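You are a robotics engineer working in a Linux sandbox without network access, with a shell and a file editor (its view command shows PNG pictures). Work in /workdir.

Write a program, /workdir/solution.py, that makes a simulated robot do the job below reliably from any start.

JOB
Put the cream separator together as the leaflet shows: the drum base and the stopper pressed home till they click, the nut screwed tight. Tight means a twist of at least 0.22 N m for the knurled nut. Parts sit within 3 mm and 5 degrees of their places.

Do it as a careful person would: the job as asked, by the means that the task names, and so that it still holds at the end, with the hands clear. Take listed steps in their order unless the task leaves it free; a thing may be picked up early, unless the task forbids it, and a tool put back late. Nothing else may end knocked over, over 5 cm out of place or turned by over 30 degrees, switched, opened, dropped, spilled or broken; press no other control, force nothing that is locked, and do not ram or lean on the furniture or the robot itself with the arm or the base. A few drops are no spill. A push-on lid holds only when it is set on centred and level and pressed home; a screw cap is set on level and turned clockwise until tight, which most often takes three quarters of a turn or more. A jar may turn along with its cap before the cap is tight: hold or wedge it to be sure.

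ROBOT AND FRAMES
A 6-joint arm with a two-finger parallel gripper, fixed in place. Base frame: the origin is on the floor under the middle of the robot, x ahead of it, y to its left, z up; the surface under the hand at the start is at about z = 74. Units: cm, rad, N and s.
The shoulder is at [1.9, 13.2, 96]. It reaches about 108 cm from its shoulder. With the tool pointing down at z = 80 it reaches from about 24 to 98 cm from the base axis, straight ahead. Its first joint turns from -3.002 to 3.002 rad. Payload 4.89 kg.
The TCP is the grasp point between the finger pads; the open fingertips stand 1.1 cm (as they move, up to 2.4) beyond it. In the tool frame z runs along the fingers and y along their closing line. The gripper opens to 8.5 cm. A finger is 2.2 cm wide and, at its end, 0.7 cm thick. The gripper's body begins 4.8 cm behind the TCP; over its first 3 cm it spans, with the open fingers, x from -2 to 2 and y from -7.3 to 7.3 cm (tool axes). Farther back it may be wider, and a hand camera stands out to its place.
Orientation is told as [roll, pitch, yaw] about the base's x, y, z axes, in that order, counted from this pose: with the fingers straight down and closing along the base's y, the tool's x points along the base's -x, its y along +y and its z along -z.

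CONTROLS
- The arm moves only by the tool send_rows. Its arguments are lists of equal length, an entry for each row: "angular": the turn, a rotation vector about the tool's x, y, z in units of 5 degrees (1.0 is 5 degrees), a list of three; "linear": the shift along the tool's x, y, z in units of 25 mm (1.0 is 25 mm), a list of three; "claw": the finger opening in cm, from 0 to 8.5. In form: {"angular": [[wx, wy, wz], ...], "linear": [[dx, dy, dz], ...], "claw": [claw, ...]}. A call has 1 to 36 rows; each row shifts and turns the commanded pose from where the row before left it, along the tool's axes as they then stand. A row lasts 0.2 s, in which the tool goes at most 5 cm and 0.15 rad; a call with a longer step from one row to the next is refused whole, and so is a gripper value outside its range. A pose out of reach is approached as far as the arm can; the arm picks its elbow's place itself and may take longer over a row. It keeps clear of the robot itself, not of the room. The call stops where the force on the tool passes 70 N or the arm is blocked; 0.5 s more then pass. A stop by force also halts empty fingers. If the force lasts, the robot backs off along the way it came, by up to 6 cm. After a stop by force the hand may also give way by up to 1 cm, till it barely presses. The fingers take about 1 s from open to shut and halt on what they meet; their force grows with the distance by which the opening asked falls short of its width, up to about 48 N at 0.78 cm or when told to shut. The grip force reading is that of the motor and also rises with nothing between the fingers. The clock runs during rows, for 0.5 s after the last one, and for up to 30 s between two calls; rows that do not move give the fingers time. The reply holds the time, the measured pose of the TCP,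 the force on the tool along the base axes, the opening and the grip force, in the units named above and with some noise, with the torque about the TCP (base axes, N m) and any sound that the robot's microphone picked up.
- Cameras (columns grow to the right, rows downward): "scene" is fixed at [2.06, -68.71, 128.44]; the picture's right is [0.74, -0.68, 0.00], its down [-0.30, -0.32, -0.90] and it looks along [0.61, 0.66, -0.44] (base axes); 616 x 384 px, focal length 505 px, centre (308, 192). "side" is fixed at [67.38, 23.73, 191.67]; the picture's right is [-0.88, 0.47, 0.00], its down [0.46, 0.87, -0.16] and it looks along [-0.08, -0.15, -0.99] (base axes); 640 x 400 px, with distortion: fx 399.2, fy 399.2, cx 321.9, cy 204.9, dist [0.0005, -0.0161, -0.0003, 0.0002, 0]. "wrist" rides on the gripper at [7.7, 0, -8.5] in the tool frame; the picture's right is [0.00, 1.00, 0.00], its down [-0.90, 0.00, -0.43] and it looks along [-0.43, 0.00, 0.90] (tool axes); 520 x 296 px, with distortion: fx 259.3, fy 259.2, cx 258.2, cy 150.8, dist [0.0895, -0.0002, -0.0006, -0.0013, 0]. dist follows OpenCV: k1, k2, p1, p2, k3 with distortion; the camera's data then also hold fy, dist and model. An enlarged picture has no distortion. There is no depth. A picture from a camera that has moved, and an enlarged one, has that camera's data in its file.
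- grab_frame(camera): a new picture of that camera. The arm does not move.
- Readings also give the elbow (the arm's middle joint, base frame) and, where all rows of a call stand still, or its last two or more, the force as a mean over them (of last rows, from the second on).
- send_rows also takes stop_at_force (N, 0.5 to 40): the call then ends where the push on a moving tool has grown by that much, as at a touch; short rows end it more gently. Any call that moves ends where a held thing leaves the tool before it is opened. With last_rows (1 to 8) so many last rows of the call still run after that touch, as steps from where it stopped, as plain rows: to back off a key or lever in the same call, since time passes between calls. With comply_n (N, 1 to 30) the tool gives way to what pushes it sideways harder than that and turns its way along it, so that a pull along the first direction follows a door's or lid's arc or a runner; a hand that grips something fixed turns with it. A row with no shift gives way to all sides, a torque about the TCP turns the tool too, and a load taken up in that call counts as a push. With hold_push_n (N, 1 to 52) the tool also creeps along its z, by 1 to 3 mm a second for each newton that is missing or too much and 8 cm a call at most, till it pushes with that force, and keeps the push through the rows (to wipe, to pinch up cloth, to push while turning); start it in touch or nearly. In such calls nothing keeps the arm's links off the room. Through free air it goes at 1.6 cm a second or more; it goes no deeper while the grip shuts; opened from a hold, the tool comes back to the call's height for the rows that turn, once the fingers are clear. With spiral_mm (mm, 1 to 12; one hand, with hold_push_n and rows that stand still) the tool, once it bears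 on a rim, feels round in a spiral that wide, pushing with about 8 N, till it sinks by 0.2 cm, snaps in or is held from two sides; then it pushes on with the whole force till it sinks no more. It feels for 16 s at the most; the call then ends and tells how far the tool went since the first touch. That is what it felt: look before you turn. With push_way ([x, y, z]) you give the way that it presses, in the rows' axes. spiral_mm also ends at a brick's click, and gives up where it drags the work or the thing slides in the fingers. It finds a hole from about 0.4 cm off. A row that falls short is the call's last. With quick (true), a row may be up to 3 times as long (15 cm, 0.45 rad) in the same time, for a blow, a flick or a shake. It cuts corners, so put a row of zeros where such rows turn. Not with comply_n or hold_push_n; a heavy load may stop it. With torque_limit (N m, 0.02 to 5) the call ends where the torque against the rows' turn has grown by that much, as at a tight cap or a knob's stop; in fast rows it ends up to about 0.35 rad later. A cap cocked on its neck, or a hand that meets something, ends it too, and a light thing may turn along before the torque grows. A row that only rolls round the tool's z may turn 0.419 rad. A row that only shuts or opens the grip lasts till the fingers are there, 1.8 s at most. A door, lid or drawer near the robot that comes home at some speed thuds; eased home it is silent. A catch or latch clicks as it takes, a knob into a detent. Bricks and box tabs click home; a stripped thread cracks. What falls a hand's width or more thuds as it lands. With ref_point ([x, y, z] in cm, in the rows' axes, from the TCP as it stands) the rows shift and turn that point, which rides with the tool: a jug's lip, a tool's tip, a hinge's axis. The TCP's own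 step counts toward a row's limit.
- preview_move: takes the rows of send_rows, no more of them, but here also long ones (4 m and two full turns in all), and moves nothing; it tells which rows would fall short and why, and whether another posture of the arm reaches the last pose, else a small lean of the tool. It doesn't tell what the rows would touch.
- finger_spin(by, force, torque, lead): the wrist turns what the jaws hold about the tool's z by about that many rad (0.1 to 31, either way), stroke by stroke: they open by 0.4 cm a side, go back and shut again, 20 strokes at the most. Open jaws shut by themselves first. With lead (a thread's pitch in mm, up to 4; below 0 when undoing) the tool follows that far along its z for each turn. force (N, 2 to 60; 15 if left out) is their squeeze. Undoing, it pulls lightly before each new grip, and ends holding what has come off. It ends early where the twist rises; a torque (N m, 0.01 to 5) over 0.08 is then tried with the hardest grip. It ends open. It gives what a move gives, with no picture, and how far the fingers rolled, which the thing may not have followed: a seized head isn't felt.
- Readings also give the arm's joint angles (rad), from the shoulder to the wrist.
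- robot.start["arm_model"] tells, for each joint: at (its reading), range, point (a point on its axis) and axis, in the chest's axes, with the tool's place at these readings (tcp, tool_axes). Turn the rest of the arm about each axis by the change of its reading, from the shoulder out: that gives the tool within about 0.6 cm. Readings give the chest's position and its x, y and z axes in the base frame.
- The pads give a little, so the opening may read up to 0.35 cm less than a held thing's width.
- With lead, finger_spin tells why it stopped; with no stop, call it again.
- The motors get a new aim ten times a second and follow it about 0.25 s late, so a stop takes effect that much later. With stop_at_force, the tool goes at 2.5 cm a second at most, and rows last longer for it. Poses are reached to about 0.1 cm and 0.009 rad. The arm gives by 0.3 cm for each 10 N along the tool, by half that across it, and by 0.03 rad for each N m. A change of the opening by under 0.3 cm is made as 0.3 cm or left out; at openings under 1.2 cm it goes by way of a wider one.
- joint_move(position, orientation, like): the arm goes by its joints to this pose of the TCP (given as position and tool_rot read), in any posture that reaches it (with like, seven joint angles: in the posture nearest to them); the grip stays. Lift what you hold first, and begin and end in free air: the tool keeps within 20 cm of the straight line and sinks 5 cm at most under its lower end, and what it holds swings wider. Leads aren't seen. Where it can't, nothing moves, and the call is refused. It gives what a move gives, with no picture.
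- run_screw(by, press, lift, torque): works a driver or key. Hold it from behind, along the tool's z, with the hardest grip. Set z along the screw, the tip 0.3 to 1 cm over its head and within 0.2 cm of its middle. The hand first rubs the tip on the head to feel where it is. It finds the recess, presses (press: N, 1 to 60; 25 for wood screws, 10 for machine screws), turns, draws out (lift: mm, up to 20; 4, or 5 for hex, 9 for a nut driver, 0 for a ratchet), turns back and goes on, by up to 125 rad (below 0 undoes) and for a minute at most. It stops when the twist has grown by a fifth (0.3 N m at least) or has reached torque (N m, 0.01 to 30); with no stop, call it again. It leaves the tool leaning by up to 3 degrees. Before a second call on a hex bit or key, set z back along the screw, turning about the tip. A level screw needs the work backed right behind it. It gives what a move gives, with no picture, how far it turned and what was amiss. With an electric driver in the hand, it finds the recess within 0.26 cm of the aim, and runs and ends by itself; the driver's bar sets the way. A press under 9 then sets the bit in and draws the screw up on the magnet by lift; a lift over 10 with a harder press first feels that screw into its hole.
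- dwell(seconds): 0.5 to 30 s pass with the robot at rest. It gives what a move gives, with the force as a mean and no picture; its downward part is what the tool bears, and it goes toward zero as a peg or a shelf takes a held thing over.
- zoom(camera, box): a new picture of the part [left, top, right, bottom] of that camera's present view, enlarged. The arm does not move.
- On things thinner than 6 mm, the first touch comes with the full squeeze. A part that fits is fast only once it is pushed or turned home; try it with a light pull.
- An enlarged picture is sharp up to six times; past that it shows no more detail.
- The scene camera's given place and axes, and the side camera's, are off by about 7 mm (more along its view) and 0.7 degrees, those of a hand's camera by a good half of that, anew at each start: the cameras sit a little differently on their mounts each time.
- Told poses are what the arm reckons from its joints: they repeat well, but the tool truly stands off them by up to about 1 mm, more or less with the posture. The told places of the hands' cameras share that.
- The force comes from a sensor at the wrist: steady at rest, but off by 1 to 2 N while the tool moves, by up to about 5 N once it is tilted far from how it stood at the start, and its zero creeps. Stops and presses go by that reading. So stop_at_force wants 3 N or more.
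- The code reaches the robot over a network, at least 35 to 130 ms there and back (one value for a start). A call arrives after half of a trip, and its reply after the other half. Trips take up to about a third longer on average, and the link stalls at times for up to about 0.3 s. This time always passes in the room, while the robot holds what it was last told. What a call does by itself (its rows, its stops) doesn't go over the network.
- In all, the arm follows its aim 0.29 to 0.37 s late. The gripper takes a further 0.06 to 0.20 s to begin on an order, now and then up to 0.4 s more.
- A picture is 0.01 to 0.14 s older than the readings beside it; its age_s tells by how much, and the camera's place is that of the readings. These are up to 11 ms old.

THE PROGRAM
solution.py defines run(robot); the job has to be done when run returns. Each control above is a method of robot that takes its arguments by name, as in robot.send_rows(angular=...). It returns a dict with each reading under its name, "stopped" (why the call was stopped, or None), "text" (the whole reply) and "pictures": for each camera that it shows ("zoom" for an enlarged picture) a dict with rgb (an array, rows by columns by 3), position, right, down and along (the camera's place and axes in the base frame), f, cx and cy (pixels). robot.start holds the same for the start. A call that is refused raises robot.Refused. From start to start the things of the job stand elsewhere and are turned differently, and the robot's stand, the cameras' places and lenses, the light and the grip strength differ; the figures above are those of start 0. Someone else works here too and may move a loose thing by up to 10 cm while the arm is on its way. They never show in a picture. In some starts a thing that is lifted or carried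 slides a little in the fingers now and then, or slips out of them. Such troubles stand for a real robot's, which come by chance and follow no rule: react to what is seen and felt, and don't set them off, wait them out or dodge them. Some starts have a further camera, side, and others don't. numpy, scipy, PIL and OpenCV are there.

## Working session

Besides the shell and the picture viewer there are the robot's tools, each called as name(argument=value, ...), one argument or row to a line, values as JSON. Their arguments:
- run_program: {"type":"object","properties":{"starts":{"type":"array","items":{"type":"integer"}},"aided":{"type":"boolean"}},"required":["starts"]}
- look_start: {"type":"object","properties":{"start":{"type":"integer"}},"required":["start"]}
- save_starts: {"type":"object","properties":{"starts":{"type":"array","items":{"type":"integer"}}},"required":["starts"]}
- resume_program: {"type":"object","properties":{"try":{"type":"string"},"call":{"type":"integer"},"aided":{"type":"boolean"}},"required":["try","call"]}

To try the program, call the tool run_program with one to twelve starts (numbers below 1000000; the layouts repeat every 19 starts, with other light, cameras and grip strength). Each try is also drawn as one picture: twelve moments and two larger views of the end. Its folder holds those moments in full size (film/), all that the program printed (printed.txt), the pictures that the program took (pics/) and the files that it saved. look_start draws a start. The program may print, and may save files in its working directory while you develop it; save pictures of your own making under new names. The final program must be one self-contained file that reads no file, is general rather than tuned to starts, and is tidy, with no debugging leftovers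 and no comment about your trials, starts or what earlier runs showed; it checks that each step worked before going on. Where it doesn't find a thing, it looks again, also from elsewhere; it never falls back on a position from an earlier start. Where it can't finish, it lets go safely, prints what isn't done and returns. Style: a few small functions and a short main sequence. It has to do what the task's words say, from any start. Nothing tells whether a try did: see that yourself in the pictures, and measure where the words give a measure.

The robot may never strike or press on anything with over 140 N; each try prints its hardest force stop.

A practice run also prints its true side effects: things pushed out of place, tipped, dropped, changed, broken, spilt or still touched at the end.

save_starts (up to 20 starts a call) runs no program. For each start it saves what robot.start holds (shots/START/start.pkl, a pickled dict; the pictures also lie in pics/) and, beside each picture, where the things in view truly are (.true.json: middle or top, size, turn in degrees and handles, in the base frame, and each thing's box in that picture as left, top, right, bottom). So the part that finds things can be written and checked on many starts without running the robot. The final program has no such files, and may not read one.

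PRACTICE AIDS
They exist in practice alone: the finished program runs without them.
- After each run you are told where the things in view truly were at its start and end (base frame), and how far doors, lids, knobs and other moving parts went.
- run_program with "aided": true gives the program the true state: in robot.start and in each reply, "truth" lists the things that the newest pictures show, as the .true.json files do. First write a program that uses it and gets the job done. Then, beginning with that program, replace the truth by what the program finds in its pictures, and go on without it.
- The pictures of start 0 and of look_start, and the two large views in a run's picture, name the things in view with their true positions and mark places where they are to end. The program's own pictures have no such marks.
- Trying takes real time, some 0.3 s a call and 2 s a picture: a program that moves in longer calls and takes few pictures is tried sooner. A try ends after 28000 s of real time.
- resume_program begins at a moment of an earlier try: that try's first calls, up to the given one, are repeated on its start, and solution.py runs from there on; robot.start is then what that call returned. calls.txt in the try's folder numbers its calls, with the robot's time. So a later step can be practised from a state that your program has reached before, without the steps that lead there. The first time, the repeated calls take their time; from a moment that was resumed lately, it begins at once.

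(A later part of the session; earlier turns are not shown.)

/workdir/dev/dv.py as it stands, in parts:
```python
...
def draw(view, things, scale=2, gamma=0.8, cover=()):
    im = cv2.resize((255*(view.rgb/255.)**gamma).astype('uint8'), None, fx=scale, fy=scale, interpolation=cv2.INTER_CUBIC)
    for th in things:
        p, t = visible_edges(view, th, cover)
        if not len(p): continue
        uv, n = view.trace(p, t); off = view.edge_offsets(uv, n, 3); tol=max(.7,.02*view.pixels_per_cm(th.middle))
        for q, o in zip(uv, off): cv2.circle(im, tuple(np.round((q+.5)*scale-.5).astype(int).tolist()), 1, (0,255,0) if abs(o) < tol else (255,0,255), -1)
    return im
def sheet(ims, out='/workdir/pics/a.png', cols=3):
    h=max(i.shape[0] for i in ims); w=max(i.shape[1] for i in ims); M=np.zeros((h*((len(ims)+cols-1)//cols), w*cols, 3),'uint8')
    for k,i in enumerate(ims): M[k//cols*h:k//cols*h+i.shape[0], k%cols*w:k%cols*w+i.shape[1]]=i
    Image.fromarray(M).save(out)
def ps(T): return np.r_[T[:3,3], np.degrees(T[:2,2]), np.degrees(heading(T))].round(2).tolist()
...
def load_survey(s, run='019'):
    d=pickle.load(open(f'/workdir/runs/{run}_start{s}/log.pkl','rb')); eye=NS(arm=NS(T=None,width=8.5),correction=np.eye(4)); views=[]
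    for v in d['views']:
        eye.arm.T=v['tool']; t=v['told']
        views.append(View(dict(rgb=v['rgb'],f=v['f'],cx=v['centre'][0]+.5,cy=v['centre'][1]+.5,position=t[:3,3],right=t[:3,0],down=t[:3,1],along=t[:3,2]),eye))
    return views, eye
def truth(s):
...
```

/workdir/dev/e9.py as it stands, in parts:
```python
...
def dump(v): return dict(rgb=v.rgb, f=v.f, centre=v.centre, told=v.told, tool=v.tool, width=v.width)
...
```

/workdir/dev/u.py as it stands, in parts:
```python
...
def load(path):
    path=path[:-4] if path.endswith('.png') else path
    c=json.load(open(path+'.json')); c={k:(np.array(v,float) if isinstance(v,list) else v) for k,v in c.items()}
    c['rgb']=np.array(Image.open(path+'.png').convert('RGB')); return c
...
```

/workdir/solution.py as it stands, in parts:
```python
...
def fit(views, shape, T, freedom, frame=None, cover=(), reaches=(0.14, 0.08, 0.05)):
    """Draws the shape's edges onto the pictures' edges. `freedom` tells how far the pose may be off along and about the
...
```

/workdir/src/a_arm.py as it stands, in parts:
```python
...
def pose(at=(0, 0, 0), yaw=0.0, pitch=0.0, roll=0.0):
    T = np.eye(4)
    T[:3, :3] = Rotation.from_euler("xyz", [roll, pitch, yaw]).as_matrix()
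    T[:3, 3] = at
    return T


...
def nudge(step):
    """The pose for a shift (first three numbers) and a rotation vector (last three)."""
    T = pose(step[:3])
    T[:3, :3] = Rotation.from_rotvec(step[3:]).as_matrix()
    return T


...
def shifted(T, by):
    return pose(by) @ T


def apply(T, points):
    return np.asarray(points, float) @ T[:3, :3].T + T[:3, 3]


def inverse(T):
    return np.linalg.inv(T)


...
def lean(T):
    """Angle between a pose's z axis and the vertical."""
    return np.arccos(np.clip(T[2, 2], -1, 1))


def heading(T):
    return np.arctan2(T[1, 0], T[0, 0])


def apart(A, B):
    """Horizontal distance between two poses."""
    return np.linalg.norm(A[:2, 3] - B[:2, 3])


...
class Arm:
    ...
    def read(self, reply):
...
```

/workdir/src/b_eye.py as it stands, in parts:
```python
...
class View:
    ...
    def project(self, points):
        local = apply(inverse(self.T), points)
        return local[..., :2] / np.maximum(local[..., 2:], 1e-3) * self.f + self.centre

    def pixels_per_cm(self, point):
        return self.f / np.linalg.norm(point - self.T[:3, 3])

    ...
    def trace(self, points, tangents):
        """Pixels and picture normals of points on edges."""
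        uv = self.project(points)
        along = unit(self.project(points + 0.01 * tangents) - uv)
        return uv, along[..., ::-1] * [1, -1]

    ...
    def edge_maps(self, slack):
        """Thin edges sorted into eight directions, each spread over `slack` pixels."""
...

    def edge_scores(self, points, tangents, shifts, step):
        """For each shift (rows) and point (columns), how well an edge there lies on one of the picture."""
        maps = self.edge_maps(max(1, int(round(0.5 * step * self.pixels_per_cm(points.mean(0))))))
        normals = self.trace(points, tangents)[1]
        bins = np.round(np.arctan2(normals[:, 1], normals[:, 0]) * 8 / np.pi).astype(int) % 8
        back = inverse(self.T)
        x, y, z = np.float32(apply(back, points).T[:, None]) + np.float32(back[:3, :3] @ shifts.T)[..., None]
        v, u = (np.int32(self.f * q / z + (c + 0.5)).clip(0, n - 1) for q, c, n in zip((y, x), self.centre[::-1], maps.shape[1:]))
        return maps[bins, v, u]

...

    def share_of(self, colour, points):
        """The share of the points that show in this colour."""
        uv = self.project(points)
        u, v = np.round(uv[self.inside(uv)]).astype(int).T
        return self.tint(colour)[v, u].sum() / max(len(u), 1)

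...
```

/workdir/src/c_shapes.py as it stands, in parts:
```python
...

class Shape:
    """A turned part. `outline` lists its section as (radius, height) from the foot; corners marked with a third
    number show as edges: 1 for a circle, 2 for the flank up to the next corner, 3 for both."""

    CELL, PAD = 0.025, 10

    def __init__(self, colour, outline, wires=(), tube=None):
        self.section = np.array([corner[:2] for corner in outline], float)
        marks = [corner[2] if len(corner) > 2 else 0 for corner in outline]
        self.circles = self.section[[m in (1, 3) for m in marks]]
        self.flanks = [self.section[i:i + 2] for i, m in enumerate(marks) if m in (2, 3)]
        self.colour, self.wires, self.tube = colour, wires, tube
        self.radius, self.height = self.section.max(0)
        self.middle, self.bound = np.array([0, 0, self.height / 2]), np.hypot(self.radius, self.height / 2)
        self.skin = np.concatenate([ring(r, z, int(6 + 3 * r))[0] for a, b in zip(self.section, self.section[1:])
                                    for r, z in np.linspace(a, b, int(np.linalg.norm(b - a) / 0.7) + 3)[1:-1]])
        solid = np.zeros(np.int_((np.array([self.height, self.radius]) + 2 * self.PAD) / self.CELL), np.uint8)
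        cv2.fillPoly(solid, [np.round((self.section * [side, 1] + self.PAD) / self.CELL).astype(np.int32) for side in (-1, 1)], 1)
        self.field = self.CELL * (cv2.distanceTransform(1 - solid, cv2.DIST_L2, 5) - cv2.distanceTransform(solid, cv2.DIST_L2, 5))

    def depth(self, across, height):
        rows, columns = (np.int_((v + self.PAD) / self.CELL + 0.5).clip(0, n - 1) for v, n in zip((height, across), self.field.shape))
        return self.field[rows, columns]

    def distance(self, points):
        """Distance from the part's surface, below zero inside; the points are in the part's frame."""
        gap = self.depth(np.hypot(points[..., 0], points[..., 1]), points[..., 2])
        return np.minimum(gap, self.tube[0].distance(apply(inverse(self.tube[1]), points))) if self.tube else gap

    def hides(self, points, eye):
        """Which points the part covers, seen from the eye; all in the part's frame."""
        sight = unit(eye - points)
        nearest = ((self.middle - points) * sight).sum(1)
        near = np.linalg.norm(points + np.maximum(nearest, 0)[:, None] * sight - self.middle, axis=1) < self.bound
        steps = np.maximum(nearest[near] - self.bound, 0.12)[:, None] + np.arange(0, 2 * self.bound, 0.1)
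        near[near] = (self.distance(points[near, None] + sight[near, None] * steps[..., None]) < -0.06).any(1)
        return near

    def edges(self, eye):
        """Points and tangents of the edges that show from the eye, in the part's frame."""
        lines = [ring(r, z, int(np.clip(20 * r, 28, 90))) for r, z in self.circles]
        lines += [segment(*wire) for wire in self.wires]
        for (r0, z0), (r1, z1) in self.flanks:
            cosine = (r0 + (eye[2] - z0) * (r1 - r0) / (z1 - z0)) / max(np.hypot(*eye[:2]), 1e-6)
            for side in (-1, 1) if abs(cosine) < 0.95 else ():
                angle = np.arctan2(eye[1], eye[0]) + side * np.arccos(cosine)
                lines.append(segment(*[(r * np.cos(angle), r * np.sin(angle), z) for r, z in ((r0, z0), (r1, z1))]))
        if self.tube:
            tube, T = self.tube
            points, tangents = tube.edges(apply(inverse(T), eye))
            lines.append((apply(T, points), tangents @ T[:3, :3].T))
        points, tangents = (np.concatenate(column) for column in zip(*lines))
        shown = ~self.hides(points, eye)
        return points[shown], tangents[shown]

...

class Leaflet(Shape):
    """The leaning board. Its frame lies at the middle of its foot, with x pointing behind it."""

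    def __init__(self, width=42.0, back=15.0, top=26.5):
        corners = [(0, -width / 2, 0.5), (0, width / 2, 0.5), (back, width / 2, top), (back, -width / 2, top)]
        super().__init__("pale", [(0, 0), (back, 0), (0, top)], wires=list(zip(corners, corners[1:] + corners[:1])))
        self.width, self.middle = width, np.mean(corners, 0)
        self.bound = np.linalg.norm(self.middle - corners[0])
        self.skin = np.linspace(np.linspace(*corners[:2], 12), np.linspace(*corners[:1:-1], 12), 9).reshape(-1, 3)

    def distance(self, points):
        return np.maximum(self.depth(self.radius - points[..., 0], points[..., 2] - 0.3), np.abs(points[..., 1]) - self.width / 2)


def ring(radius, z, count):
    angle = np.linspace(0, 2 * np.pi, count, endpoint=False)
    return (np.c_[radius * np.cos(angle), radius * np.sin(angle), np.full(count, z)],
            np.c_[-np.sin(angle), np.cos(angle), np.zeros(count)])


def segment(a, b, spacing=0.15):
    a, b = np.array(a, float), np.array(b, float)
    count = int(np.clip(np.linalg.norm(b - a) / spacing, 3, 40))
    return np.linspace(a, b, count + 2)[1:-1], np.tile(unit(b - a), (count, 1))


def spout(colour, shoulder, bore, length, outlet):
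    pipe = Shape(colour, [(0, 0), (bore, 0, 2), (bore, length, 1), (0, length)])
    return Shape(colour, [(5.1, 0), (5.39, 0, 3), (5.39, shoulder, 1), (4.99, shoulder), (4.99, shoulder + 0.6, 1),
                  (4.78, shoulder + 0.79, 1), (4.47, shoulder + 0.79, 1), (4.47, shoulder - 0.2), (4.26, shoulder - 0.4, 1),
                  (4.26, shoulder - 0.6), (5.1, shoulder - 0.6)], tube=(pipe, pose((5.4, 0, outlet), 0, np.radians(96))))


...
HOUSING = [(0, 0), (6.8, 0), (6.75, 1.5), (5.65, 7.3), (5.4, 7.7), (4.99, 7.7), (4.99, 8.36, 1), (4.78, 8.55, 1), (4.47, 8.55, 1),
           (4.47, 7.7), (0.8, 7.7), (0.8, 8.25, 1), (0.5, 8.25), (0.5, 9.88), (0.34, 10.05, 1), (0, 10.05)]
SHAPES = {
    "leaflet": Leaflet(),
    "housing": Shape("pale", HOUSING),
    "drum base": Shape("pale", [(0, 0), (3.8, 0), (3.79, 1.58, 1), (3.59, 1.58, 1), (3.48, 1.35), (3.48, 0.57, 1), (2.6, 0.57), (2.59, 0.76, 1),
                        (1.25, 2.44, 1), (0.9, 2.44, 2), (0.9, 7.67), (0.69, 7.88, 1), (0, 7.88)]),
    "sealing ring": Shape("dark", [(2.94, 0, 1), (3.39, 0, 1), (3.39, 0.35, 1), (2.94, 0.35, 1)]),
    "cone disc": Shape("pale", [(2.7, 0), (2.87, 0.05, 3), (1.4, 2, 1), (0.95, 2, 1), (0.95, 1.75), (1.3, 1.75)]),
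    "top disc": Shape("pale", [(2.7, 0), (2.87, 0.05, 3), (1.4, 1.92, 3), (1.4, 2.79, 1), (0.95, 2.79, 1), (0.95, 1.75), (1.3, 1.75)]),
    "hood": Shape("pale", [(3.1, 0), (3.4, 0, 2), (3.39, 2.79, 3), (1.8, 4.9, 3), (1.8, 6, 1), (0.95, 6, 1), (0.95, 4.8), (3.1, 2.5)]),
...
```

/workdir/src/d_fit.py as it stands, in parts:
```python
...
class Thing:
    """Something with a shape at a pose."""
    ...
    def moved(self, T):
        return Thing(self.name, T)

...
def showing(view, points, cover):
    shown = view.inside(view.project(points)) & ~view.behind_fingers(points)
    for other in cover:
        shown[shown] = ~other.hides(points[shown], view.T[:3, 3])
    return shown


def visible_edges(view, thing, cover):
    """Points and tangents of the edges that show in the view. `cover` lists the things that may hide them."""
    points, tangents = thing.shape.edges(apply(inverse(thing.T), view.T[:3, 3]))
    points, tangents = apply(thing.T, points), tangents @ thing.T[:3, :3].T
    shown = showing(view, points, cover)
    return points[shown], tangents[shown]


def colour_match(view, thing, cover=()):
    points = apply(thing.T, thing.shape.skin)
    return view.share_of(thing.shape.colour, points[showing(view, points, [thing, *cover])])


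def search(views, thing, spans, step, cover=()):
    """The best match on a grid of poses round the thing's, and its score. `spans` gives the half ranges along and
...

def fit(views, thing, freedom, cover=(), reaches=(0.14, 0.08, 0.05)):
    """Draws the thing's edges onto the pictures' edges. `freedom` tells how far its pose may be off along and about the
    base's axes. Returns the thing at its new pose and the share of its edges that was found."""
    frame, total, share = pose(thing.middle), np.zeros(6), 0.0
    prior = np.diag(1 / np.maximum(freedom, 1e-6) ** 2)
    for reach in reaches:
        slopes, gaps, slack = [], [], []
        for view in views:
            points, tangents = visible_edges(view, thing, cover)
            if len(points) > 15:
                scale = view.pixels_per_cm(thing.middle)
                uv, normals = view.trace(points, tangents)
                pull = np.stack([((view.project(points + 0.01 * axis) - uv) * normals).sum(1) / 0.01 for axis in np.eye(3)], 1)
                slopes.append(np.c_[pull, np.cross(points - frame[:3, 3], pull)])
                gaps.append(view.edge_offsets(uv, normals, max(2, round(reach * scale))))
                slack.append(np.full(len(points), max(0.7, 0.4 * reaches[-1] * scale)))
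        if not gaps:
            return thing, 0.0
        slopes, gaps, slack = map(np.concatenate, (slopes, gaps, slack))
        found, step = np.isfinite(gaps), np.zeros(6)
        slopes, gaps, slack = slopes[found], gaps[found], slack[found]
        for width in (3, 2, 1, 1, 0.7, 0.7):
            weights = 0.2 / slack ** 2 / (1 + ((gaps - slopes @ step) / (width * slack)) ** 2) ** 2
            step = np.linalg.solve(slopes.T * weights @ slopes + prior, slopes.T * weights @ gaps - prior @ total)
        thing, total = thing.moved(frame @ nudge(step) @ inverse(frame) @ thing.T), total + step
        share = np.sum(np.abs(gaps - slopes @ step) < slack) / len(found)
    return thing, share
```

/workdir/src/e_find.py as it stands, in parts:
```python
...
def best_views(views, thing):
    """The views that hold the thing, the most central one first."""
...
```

```bash
cd /workdir; cat > /tmp/v.py <<'E'
exec(open('dev/dv.py').read())
def ortho(view,T,z,half,ppc):
    xs=np.arange(-half[0],half[0],1/ppc); ys=np.arange(-half[1],half[1],1/ppc)
    X,Y=np.meshgrid(xs,ys[::-1]); P=apply(T,np.c_[X.ravel(),Y.ravel(),np.zeros(X.size)]); P[:,2]=z
    uv=view.project(P).reshape(*X.shape,2).astype('f4'); im=cv2.remap(view.rgb,uv,None,cv2.INTER_CUBIC)
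    im=(255*(im/255.)**.7).astype('uint8')
    for x in range(-int(half[0]),int(half[0])+1):
        for y in range(-int(half[1]),int(half[1])+1):
            cv2.circle(im,(int((x+half[0])*ppc),int((half[1]-y)*ppc)),2 if x%5==0 and y%5==0 else 1,(0,255,255) if x%5==0 and y%5==0 else (255,255,255),-1)
    return im
ims=[]
for s in (4,0):
    v,_=load_survey(s); tr=truth(s)
    n,T=[t for t in tr if t[0]=='sealing ring'][0]; th=Thing(n,T); b=best_views(v,th)[:1]; th,_=search(b,th,(1,1,0,0,0,0),.1); print(ps(th.T))
    ims.append(ortho(b[0],th.T,74.8,(20,11),24))
    ds=[T for n,T in tr if 'disc' in n]; C=pose(np.mean([T[:3,3] for T in ds],0),heading(ds[0])); th=Thing('housing',C); b=best_views(v,th)[:1]
    ims.append(ortho(b[0],C,74.9,(20,11),24))
sheet(ims,cols=2)
E
python3 /tmp/v.py; grep -h -A12 '"peg board"' -r shots/*/pics/*.true.json | head -0; python3 - <<'E'
import json,glob
seen=set()
for f in sorted(glob.glob('/workdir/shots/*/pics/*.true.json')):
    for t in json.load(open(f))['things']:
        if t['name'] not in seen: seen.add(t['name']); print(t['name'],t['size'],t['foot_top_z'])
E
```

```text
[75.5, 29.1, 75.7, 0.0, 0.0, -108.0]
[59.1, 40.9, 75.7, 0.0, 0.0, -94.0]
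sealing ring [6.8, 6.8, 0.4] [75.7, 76.0]
cone disc [5.8, 5.5, 2.0] [76.1, 78.1]
top disc [5.8, 5.5, 2.8] [76.1, 78.9]
drum hood [6.8, 6.8, 6.0] [74.0, 80.0]
skim milk spout [16.8, 10.8, 5.8] [74.0, 79.8]
cream spout [15.3, 10.8, 4.2] [74.0, 78.2]
float chamber [10.8, 10.8, 3.8] [74.0, 77.8]
yellow float [4.8, 4.8, 1.6] [74.0, 75.6]
milk bowl [16.0, 16.0, 7.0] [74.0, 81.0]
drum base [7.6, 7.6, 7.9] [74.0, 81.9]
```

View /workdir/pics/a.png

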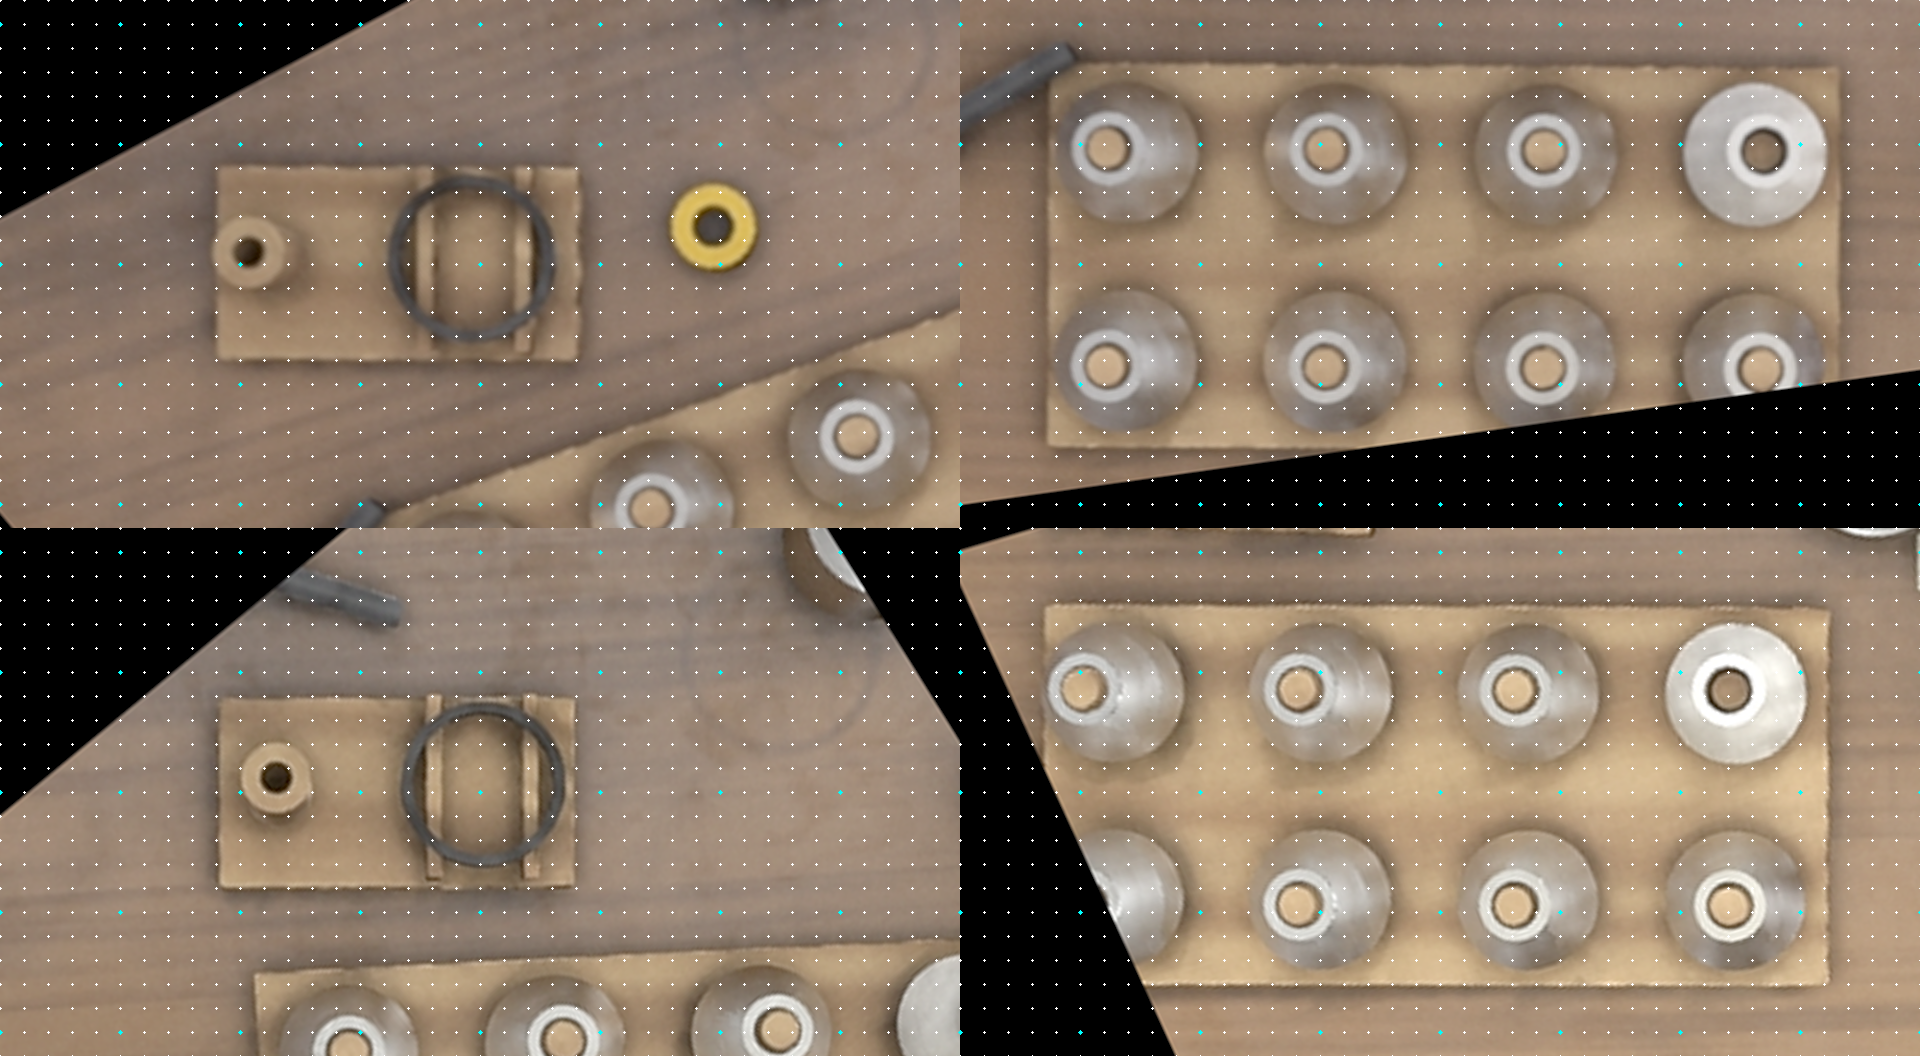

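```bash
cd /workdir; python3 - <<'E'
import re
p='src/c_shapes.py'; s=open(p).read()
a=s.index('class Shape:'); b=s.index('    def hides(self, points, eye):')
s=s[:a]+'''class Shape:
    """A turned part. `outline` lists its section as (radius, height) from the foot; corners marked with a third
    number show as edges: 1 for a circle, 2 for the flank up to the next corner, 3 for both. `wires` are further
    straight edges, and `annex` is a shape that is fixed to it, with its pose."""

    CELL, PAD, SIDES = 0.025, 8, (-1, 1)

    def __init__(self, colour, outline, wires=(), annex=None):
        self.section = np.array([corner[:2] for corner in outline], float)
        marks = [corner[2] if len(corner) > 2 else 0 for corner in outline]
        self.circles = self.section[[m in (1, 3) for m in marks]]
        self.flanks = [self.section[i:i + 2] for i, m in enumerate(marks) if m in (2, 3)]
        self.colour, self.wires, self.annex = colour, wires, annex
        self.radius, self.height = np.abs(self.section).max(0)
        self.middle, self.bound = np.array([0, 0, self.height / 2]), np.hypot(self.radius, self.height / 2)
        self.skin = np.concatenate([ring(r, z, int(6 + 3 * abs(r)))[0] for a, b in zip(self.section, self.section[1:])
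                                    for r, z in np.linspace(a, b, int(np.linalg.norm(b - a) / 0.7) + 3)[1:-1]])
        self.corner = np.array([-self.radius, 0]) - self.PAD
        solid = np.zeros(np.int_((np.array([self.height, 2 * self.radius]) + 2 * self.PAD) / self.CELL), np.uint8)
        for side in self.SIDES:
            cv2.fillPoly(solid, [np.round((self.section * [side, 1] - self.corner) / self.CELL).astype(np.int32)], 1)
        self.field = self.CELL * (cv2.distanceTransform(1 - solid, cv2.DIST_L2, 5) - cv2.distanceTransform(solid, cv2.DIST_L2, 5))

    def section_distance(self, across, height):
        rows, columns = (np.int_((value - low) / self.CELL + 0.5).clip(0, n - 1)
                         for value, low, n in zip((height, across), self.corner[::-1], self.field.shape))
        return self.field[rows, columns]

    def body_distance(self, points):
        return self.section_distance(np.hypot(points[..., 0], points[..., 1]), points[..., 2])

    def distance(self, points):
        """Distance from the part's surface, below zero inside; the points are in the part's frame."""
        gap = self.body_distance(points)
        return np.minimum(gap, self.annex[0].distance(apply(inverse(self.annex[1]), points))) if self.annex else gap

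'''+s[b:]
a=s.index('class Leaflet(Shape):'); b=s.index('def ring(radius')
s=s[:a]+'''class Board(Shape):
    """Something with the same section (x, height) all across its width."""

    SIDES = (1,)

    def __init__(self, outline, width, annex=None):
        super().__init__(None, outline, annex=annex)
        self.half = width / 2
        self.bound = np.hypot(self.bound, self.half)
        self.wires = [((x, -self.half, z), (x, self.half, z)) for x, z in self.circles]
        self.wires += [np.insert(flank, 1, y, axis=1) for flank in self.flanks for y in (-self.half, self.half)]
        self.circles = self.flanks = ()

    def body_distance(self, points):
        return np.maximum(self.section_distance(points[..., 0], points[..., 2]), np.abs(points[..., 1]) - self.half)


'''+s[b:]
s=s.replace('''        if self.tube:
            tube, T = self.tube
            points, tangents = tube.edges(''','''        if self.annex:
            annex, T = self.annex
            points, tangents = annex.edges(''').replace('self.tube','self.annex').replace('tube=(pipe','annex=(pipe')
s=s.replace('''    "leaflet": Leaflet(),
''','''    "leaflet": Board([(-7.5, 0), (-7.5, 0.5, 3), (7.5, 26.5, 1), (7.5, 0)], 42),
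    "peg board": Board([(-16.3, 0), (-16.3, 0.9, 3), (16.3, 0.9, 1), (16.3, 0)], 16),
    "peg": Shape(None, [(0, 0), (0.9, 0), (0.9, 4.3), (0, 4.3)]),
    "rack": Board([(-11, 0), (-11, 0.8, 3), (-2.3, 0.8), (-2.3, 1.68, 1), (-1.7, 1.68, 1), (-1.7, 0.8, 2), (1.7, 0.8), (1.7, 1.68, 1),
                   (2.3, 1.68, 1), (2.3, 0.8, 2), (4, 0.8, 1), (4, 0)], 8,
                  (Shape(None, [(0, 0), (1.4, 0), (1.4, 3, 1), (0.6, 3, 1), (0, 3)]), pose((-8.5, 0, 0)))),
    "lugs": Board([(-1.15, 0), (-1.15, 0.35, 3), (1.15, 0.35), (1.15, 0)], 17.5),
''').replace('"top disc": Shape("pale"','"top disc": Shape("white"')
open(p,'w').write(s)

p='src/b_eye.py'; s=open(p).read()
a=s.index('    def edge_scores('); b=s.index('    def share_of(')
s=s[:a]+'''    def pixels(self, points, shifts):
        """Row and column of the points, for each of the shifts."""
        back = inverse(self.T)
        x, y, z = np.float32(apply(back, points).T[:, None]) + np.float32(back[:3, :3] @ shifts.T)[..., None]
        return tuple(np.int32(self.f * q / z + (c + 0.5)).clip(0, n - 1) for q, c, n in zip((y, x), self.centre[::-1], self.rgb.shape))

    def edge_scores(self, points, tangents, shifts, step):
        """For each shift (rows) and point (columns), how well an edge there lies on one of the picture."""
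        maps = self.edge_maps(max(1, int(round(0.5 * step * self.pixels_per_cm(points.mean(0))))))
        normals = self.trace(points, tangents)[1]
        bins = np.round(np.arctan2(normals[:, 1], normals[:, 0]) * 8 / np.pi).astype(int) % 8
        return maps[(bins, *self.pixels(points, shifts))]

    def tint(self, colour):
        """The pixels of a colour, judged against the wood of the table."""
        if colour not in self.cache:
            red, green, blue = np.log(cv2.GaussianBlur(self.rgb.astype(np.float32), (0, 0), 0.7) + 4).transpose(2, 0, 1)
            warm, sunny = red - green, green - blue
            wood = (warm > 0.1) & (warm < 0.45) & (sunny > 0.03) & (sunny < 0.45)
            light, glow, brown = (v - np.median(v[wood] if wood.mean() > 0.05 else v) for v in (green, red, red - blue))
            grey, bluish = (np.abs(warm) < 0.13) & (np.abs(sunny + 0.02) < 0.2), (warm < -0.12) & (sunny < -0.2)
            self.cache.update(
                blue=bluish, red=(warm > 0.42) & (sunny < 0.2), yellow=(sunny > 0.45) & (sunny - warm > 0.3),
                pale=grey & (light > -0.25), white=grey & (light > 0.33), dark=(glow < -0.35) & (brown < -0.17) & ~bluish)
        return self.cache[colour]

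'''+s[b:]
open(p,'w').write(s)
E
grep -n "LUG" src/*.py
cat > /tmp/v.py <<'E'
exec(open('dev/dv.py').read())
ims=[]
for s in (0,1,2,3,4,5,6,8,12,17):
    v,_=load_survey(s); t0=time.time()
    res=[]
    for x in (75,90):
      for y in (-45,-30,-15,0,15,30,45):
        th=Thing('leaflet',pose((x,y,74)))
        th,sc=search(v,th,(7.5,7.5,0,0,0,.5),1.2); res.append((sc,th))
    res.sort(key=lambda r:-r[0]); sc,th=res[0]
    th,sc2=search(v,th,(2,2,0,0,0,.1),.5)
    th,sh=fit(v,th,(1,1,.5,0,.05,.05),(),(.6,.4,.3))
    print(s,ps(th.T),[round(float(r[0]),2) for r in res[:4]],round(sc2,2),round(sh,2),round(time.time()-t0,1))
    if s in (0,4,8,17): ims+=[draw(v[i],[th],1) for i in (8,9,10)]
sheet(ims,cols=3)
E
python3 /tmp/v.py
```

```text
src/c_shapes.py:109:LUGS = [wire for s in (-1, 1) for wire in (((-1.15, 7 * s, 0.35), (-1.15, 8.75 * s, 0.35)), ((1.15, 7 * s, 0.35), (1.15, 8.75 * s, 0.35)),
src/c_shapes.py:138:LUGGED_HOUSING = Shape("pale", [corner[:2] for corner in HOUSING], wires=LUGS)
0 [83.19, 29.86, 73.65, 0.23, -0.0, 1.99] [0.87, 0.75, 0.64, 0.61] 0.9 0.79 2.6
1 [82.88, 25.62, 74.07, -0.1, -0.0, -10.35] [0.81, 0.79, 0.65, 0.6] 0.95 0.75 2.4
2 [76.91, 21.03, 74.38, -0.16, -0.0, -5.15] [0.78, 0.74, 0.7, 0.63] 0.88 0.83 2.1
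3 [83.38, 27.68, 74.15, 1.08, 0.01, 10.84] [0.88, 0.73, 0.69, 0.68] 0.88 0.58 2.0
4 [74.39, 3.1, 73.9, 0.12, -0.0, -10.13] [0.57, 0.56, 0.54, 0.53] 0.42 0.25 2.4
5 [84.08, 22.96, 74.04, -0.07, -0.0, 2.33] [0.85, 0.75, 0.69, 0.67] 0.92 0.83 2.1
6 [88.7, 22.88, 74.39, 0.75, -0.0, 7.24] [0.86, 0.86, 0.73, 0.63] 0.89 0.78 2.2
8 [97.97, 10.91, 73.99, -0.84, -0.0, 1.94] [0.69, 0.61, 0.58, 0.55] 0.88 0.59 2.3
12 [92.36, 25.38, 73.96, -0.48, -0.0, 7.12] [0.89, 0.73, 0.67, 0.6] 0.92 0.86 2.7
17 [94.08, 26.3, 73.88, 0.48, 0.01, 9.26] [0.63, 0.57, 0.55, 0.55] 0.56 0.33 2.8
```

View /workdir/pics/a.png

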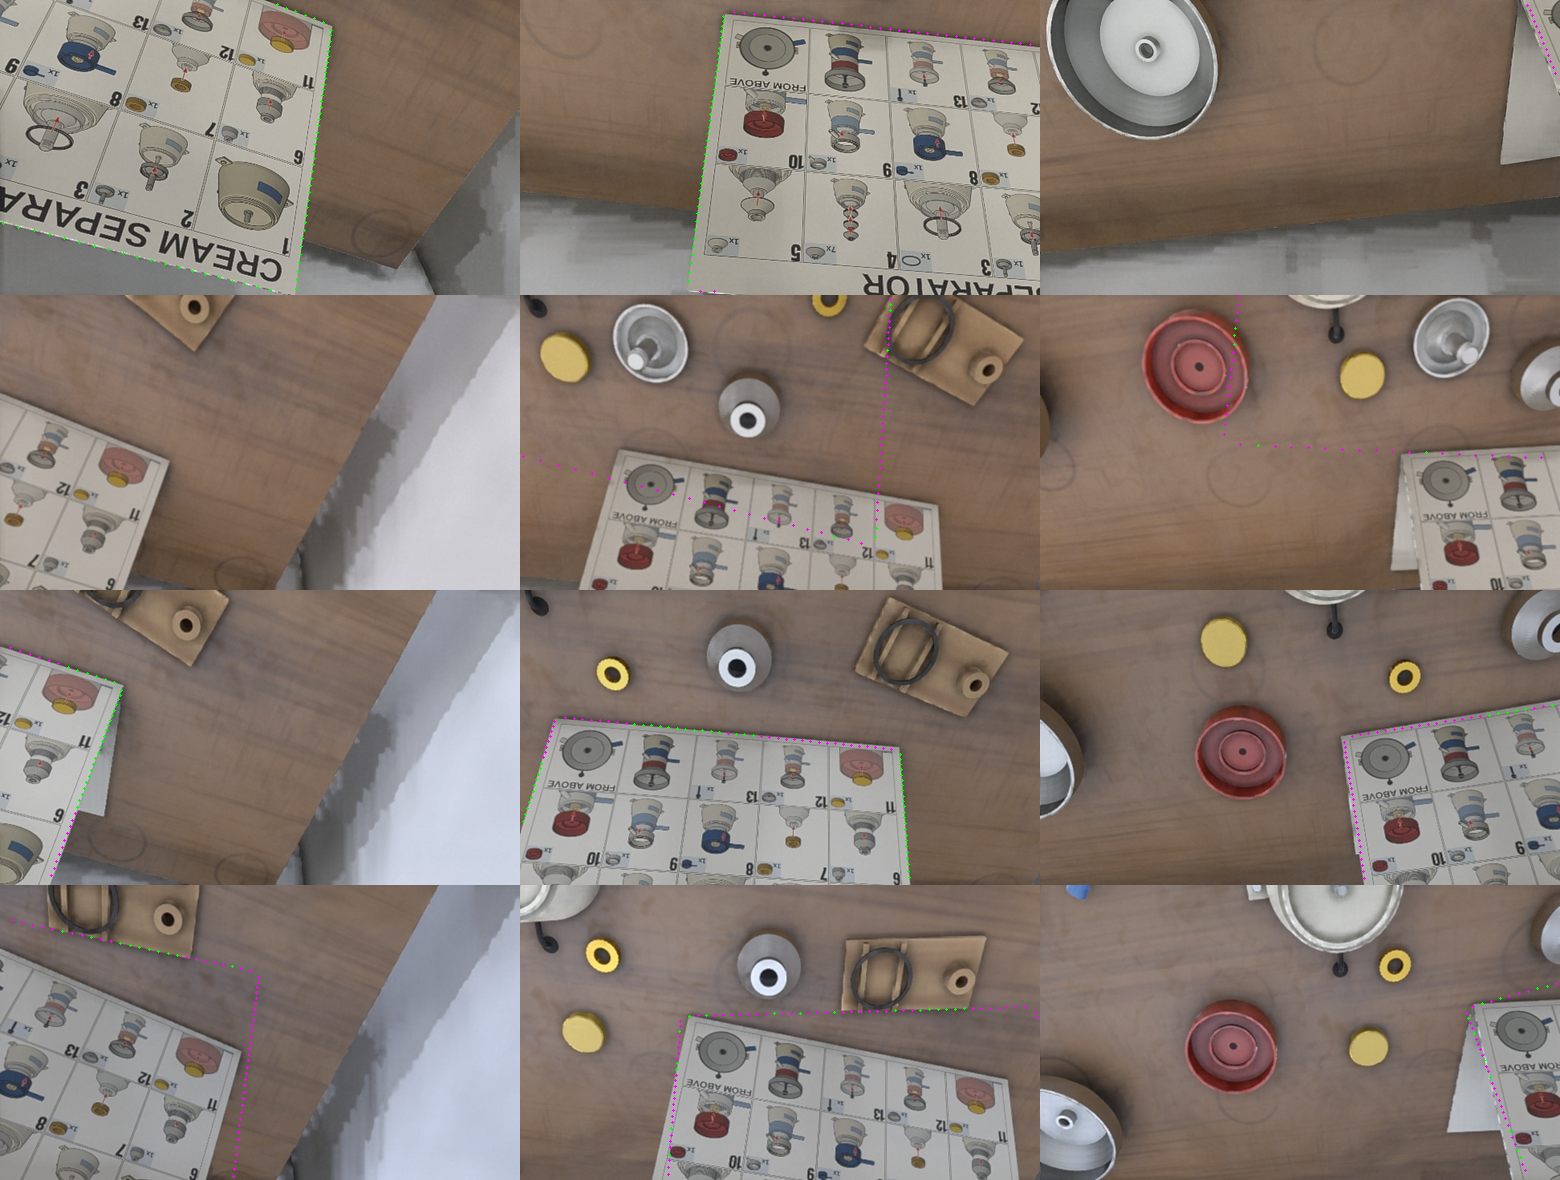

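```bash
cd /workdir; python3 - <<'E'
p='src/c_shapes.py'; s=open(p).read()
a=s.index('LUGS = ['); b=s.index('SHAPES = {')
s=s[:a]+s[b:]
s=s[:s.index('LUGGED_HOUSING')]
s=s.replace('''Shape("pale", HOUSING),''','''Shape("pale", [(0, 0), (6.8, 0), (6.75, 1.5), (5.65, 7.3), (5.4, 7.7), (4.99, 7.7), (4.99, 8.36, 1), (4.78, 8.55, 1),
                              (4.47, 8.55, 1), (4.47, 7.7), (0.8, 7.7), (0.8, 8.25, 1), (0.5, 8.25), (0.5, 9.88), (0.34, 10.05, 1), (0, 10.05)]),''')
s=s.replace('(1.15, 0.35), (1.15, 0)], 17.5','(1.15, 0.35, 1), (1.15, 0)], 17.5').replace('spacing, 3, 40','spacing, 3, 120')
open(p,'w').write(s)
p='src/d_fit.py'; s=open(p).read()
a=s.index('def colour_match('); b=s.index('def fit(')
s=s[:a]+'''def visible_skin(view, thing, cover):
    points = apply(thing.T, thing.shape.skin)
    return points[showing(view, points, [thing, *cover])]


def search(views, thing, spans, step, cover=(), by_colour=False):
    """The best match on a grid of poses round the thing's, and its score. `spans` gives the half ranges along and
    about the base's axes."""
    middle = thing.middle
    edges = [(view, *visible_edges(view, thing, cover)) for view in views]
    edges = [(view, points - middle, tangents) for view, points, tangents in edges if len(points) > 15]
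    if not edges:
        return thing, 0.0
    spread = np.concatenate([points for _, points, _ in edges])
    every = len(spread) // 150 + 1
    steps = [step] * 3 + [step / np.percentile(np.linalg.norm(np.cross(spread, axis), axis=1), 80) for axis in np.eye(3)]
    axes = [np.linspace(-span, span, 2 * int(np.ceil(span / s)) + 1) for span, s in zip(spans, steps)]
    shifts, turns = (np.stack(np.meshgrid(*part), -1).reshape(-1, 3) for part in (axes[:3], axes[3:]))
    turns = [nudge(np.r_[middle, turn]) for turn in turns]
    scores = np.array([np.hstack([view.edge_scores(apply(T, points[::every]), tangents[::every] @ T[:3, :3].T, shifts, step)
                                  for view, points, tangents in edges]).mean(1) for T in turns])
    if by_colour:
        view, skin = views[0], visible_skin(views[0], thing, cover) - middle
        scores *= [0.4 + 0.6 * view.tint(thing.shape.colour)[view.pixels(apply(T, skin), shifts)].sum(1) / max(len(skin), 1) for T in turns]
    turn, shift = np.unravel_index(scores.argmax(), scores.shape)
    return thing.moved(shifted(turns[turn], shifts[shift]) @ shifted(thing.T, -middle)), scores.max()


'''+s[b:]
open(p,'w').write(s)
E
cat > src/e_find.py <<'E'


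# ---------------------------------------------------------------- finding things on the table

TILE = 6.0
ON_PEG, ON_RAILS = pose((0, 0, 2.14)), pose((0, 0, 1.68))
LYING = pose((0, 0, 0.86), 0, np.radians(84.5)) @ pose(-SHAPES["stopper"].middle)
RESTS = {"cone disc": [ON_PEG, pose()], "top disc": [ON_PEG, pose()], "sealing ring": [ON_RAILS, pose()], "stopper": [LYING]}


def best_views(views, thing):
    """The views that hold the thing, the most central one first."""
    def off_centre(view):
        size = np.array(view.rgb.shape[1::-1])
        room = size / 2 - min(thing.shape.bound, 8) * view.pixels_per_cm(thing.middle) * 0.6
        return np.max(np.abs(view.project(thing.middle) - size / 2) / np.maximum(room, 1))
    return [view for view in sorted(views, key=off_centre) if off_centre(view) < 1.25]


def coloured_area(view, thing):
    """How many square cm of the thing's colour show round it."""
    scale = view.pixels_per_cm(thing.middle)
    low, high = (np.int_(view.project(thing.middle) + side * (thing.shape.bound + TILE / 2) * scale).clip(0) for side in (-1, 1))
    return view.tint(thing.shape.colour)[low[1]:high[1], low[0]:high[0]].sum() / scale ** 2


def overlaps(thing, others):
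    def inside(a, b):
        return b.shape.colour and np.mean(a.distance(apply(b.T, b.shape.skin)) < 0.2) > 0.2
    return any(inside(thing, other) or inside(other, thing) for other in others if apart(thing.T, other.T) < 30)


def sighting(views, thing, cover):
    """Looks for the thing within half a tile of its pose; returns a rating and the thing."""
    lying, handed = lean(thing.T) > 1, bool(thing.shape.annex)
    seen = best_views(views, thing)[:1]
    if not seen or coloured_area(seen[0], thing) < 3:
        return 0, thing
    thing, score = search(seen, thing, (TILE / 2, TILE / 2, 0, 0, 0, np.pi * lying), 0.3, cover, by_colour=True)
    seen = best_views(views, thing)[:1]
    if not seen or score < 0.2:
        return 0, thing
    thing = search(seen, thing, (0, 0, 0, 0, 0, np.pi * handed), 0.2, cover)[0]
    thing, score = search(seen, thing, (0.6, 0.6, 0, 0, 0, 0.1 * (lying or handed)), 0.2, cover, by_colour=True)
    thing, share = fit(seen, thing, (0.5, 0.5, 0.3, 0.005, 0.005, 0.1 * (lying or handed)), cover, (0.3, 0.2, 0.1))
    return (score + share) / 2, thing


def find(views, name, count, table, known):
    """Up to `count` parts of this name that aren't among the known things."""
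    tiles = [pose((x, y, table)) for x in np.arange(27, 112, TILE) for y in np.arange(-69, 70, TILE)]
    rated = [sighting(views, Thing(name, tile @ rest), known) for tile in tiles for rest in RESTS.get(name, [pose()])]
    found = []
    for rating, thing in sorted(rated, key=lambda pair: -pair[0]):
        if rating > 0.3 and len(found) < count and not overlaps(thing, known + found):
            thing.rating = rating
            found.append(thing)
    return found
E
cat > dev/t5.py <<'E'
exec(open('dev/dv.py').read())
for s in map(int,sys.argv[1:]):
    v,_=load_survey(s); tr=truth(s); t0=time.time()
    th=max((search(v,Thing('leaflet',pose((x,y,74))),(7.5,7.5,0,0,0,.5),1.2) for x in (75,90,105) for y in range(-45,46,15)),key=lambda r:r[1])
    known=[search(v,th[0],(2,2,0,0,0,.1),.5)[0]]; out=['leaflet %.2f'%th[1]]
    for n in ('housing','milk bowl','float chamber','skim milk spout','cream spout','hood','drum base','float','nut','top disc','cone disc','sealing ring','stopper'):
        c=7 if n=='cone disc' else 1; t1=time.time()
        f=find(v,n,c+1,74,known); known+=f[:c]
        def tag(t):
            near=[m for m,T in tr if apart(T,t.T)<1.5]
            return '%.2f%s'%(t.rating,'' if n in near else near[0][:4] if near else '(%d,%d)'%tuple(t.middle[:2]))
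        out.append(n.split()[0][:5]+' '+(tag(min(f[:c],key=lambda t:t.rating)) if len(f)>=c else 'MISSING')+(' ['+tag(f[c])+']' if len(f)>c else ''))
    print(s,'%.0fs'%(time.time()-t0),' | '.join(out))
    pickle.dump([(t.name,t.T) for t in known],open(f'/tmp/known{s}.pkl','wb'))
E
(python3 dev/t5.py 0 1 2 3 4 > /tmp/o1 2>&1 & python3 dev/t5.py 5 6 8 12 17 > /tmp/o2 2>&1; wait); cat /tmp/o1 /tmp/o2
```

```text
0 72s leaflet 0.87 | housi 0.72(53,5) [0.41(73,-27)] | milk 0.86 | float 0.84 | skim 0.69 | cream 0.89(101,11) [0.71] | hood 0.90 [0.84(94,10)] | drum 0.82 [0.38cone] | float 0.74 [0.32(39,10)] | nut 0.91(39,9) | top 0.91 [0.85] | cone 0.72 [0.72] | seali 0.68 [0.67] | stopp 0.62(68,47) [0.49(74,-69)]
1 81s leaflet 0.78 | housi 0.88(98,11) [0.70(54,4)] | milk 0.87 [0.61(103,28)] | float 0.90 | skim 0.54 | cream 0.65 [0.60(55,3)] | hood 0.79 [0.61drum] | drum 0.73 [0.53(111,20)] | float 0.73 [0.35(66,2)] | nut 0.81(66,1) | top 0.86 [0.70] | cone 0.79 [0.72] | seali 0.65 [0.56] | stopp 0.57(56,50) [0.50(93,48)]
2 83s leaflet 0.78 | housi 0.73(53,-10) [0.71(93,33)] | milk 0.90 [0.54(90,29)] | float 0.87 | skim 0.69 | cream 0.71 [0.47milk] | hood 0.80 [0.56drum] | drum 0.81 [0.38cone] | float 0.72 | nut 0.91(78,-9) | top 0.84 [0.72cone] | cone 0.72 [0.70] | seali 0.73 [0.57] | stopp 0.80(41,40) [0.52(35,-10)]
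3 85s leaflet 0.87 | housi 0.73(59,-4) [0.54(99,39)] | milk 0.91 [0.50(97,41)] | float 0.87 | skim 0.69 | cream 0.71 [0.57(103,39)] | hood 0.88 [0.65drum] | drum 0.79 [0.43cone] | float 0.76 [0.32(78,0)] | nut 0.89(78,0) | top 0.90 [0.76] | cone 0.85 [0.83] | seali 0.70 [0.67] | stopp 0.68(57,47) [0.52(30,-10)]
4 58s leaflet 0.97 | housi 0.71(69,-10) [0.44(76,-48)] | milk 0.85 | float 0.84 | skim 0.61 | cream 0.66 [0.41milk] | hood 0.77 [0.47drum] | drum 0.65 [0.35top ] | float 0.73 | nut 0.88(73,19) | top 0.92 [0.71cone] | cone 0.72 [0.66] | seali 0.61 [0.52] | stopp 0.54(109,63) [0.52(65,39)]
5 78s leaflet 0.85 | housi 0.72(58,-4) [0.71(111,33)] | milk 0.88 [0.67(110,23)] | float 0.83 | skim 0.71 | cream 0.69 [0.53(113,-2)] | hood 0.88 [0.58drum] | drum 0.73 [0.44(26,44)] | float 0.66 [0.31(80,-4)] | nut 0.89(81,-5) | top 0.92 [0.71cone] | cone 0.77 [0.75] | seali 0.68 [0.43] | stopp 0.64(64,8) [0.48(100,68)]
6 76s leaflet 0.85 | housi 0.70(58,0) [0.51(66,-40)] | milk 0.88 | float 0.91 | skim 0.71 | cream 0.70 [0.46milk] | hood 0.88 [0.64(106,72)] | drum 0.79 [0.42top ] | float 0.72 [0.37(41,0)] | nut 0.90(41,0) | top 0.94 [0.75cone] | cone 0.79 [0.70(65,23)] | seali 0.67 [0.48] | stopp 0.67(49,52) [0.49(76,-72)]
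8 72s leaflet 0.92 | housi 0.74(69,-10) [0.47(83,-47)] | milk 0.89 | float 0.82 | skim 0.57 | cream 0.69 [0.36milk] | hood 0.85 [0.49drum] | drum 0.70 [0.37cone] | float 0.74 | nut 0.91(84,-3) | top 0.91 [0.71] | cone 0.82top  [0.81] | seali 0.65 [0.61] | stopp 0.67(73,2) [0.50(109,63)]
12 68s leaflet 0.89 | housi 0.76(68,-10) [0.48(74,-42)] | milk 0.88 [0.39(107,42)] | float 0.81 | skim 0.62 | cream 0.71 [0.45milk] | hood 0.78(110,47) [0.77] | drum 0.75 [0.39cone] | float 0.78 | nut 0.85(81,-14) | top 0.93 [0.71cone] | cone 0.71 [0.71] | seali 0.62 [0.57] | stopp 0.80(71,15) [0.53(109,64)]
17 63s leaflet 0.94 | housi 0.74(74,-9) [0.46(88,-22)] | milk 0.82 | float 0.82 | skim 0.66 | cream 0.70 [0.43milk] | hood 0.84 [0.54drum] | drum 0.75 [0.36cone] | float 0.76 | nut 0.90(83,-4) | top 0.84 [0.73cone] | cone 0.82 [0.70top ] | seali 0.67 [0.52] | stopp 0.73(64,-2) [0.67(109,-49)]
```

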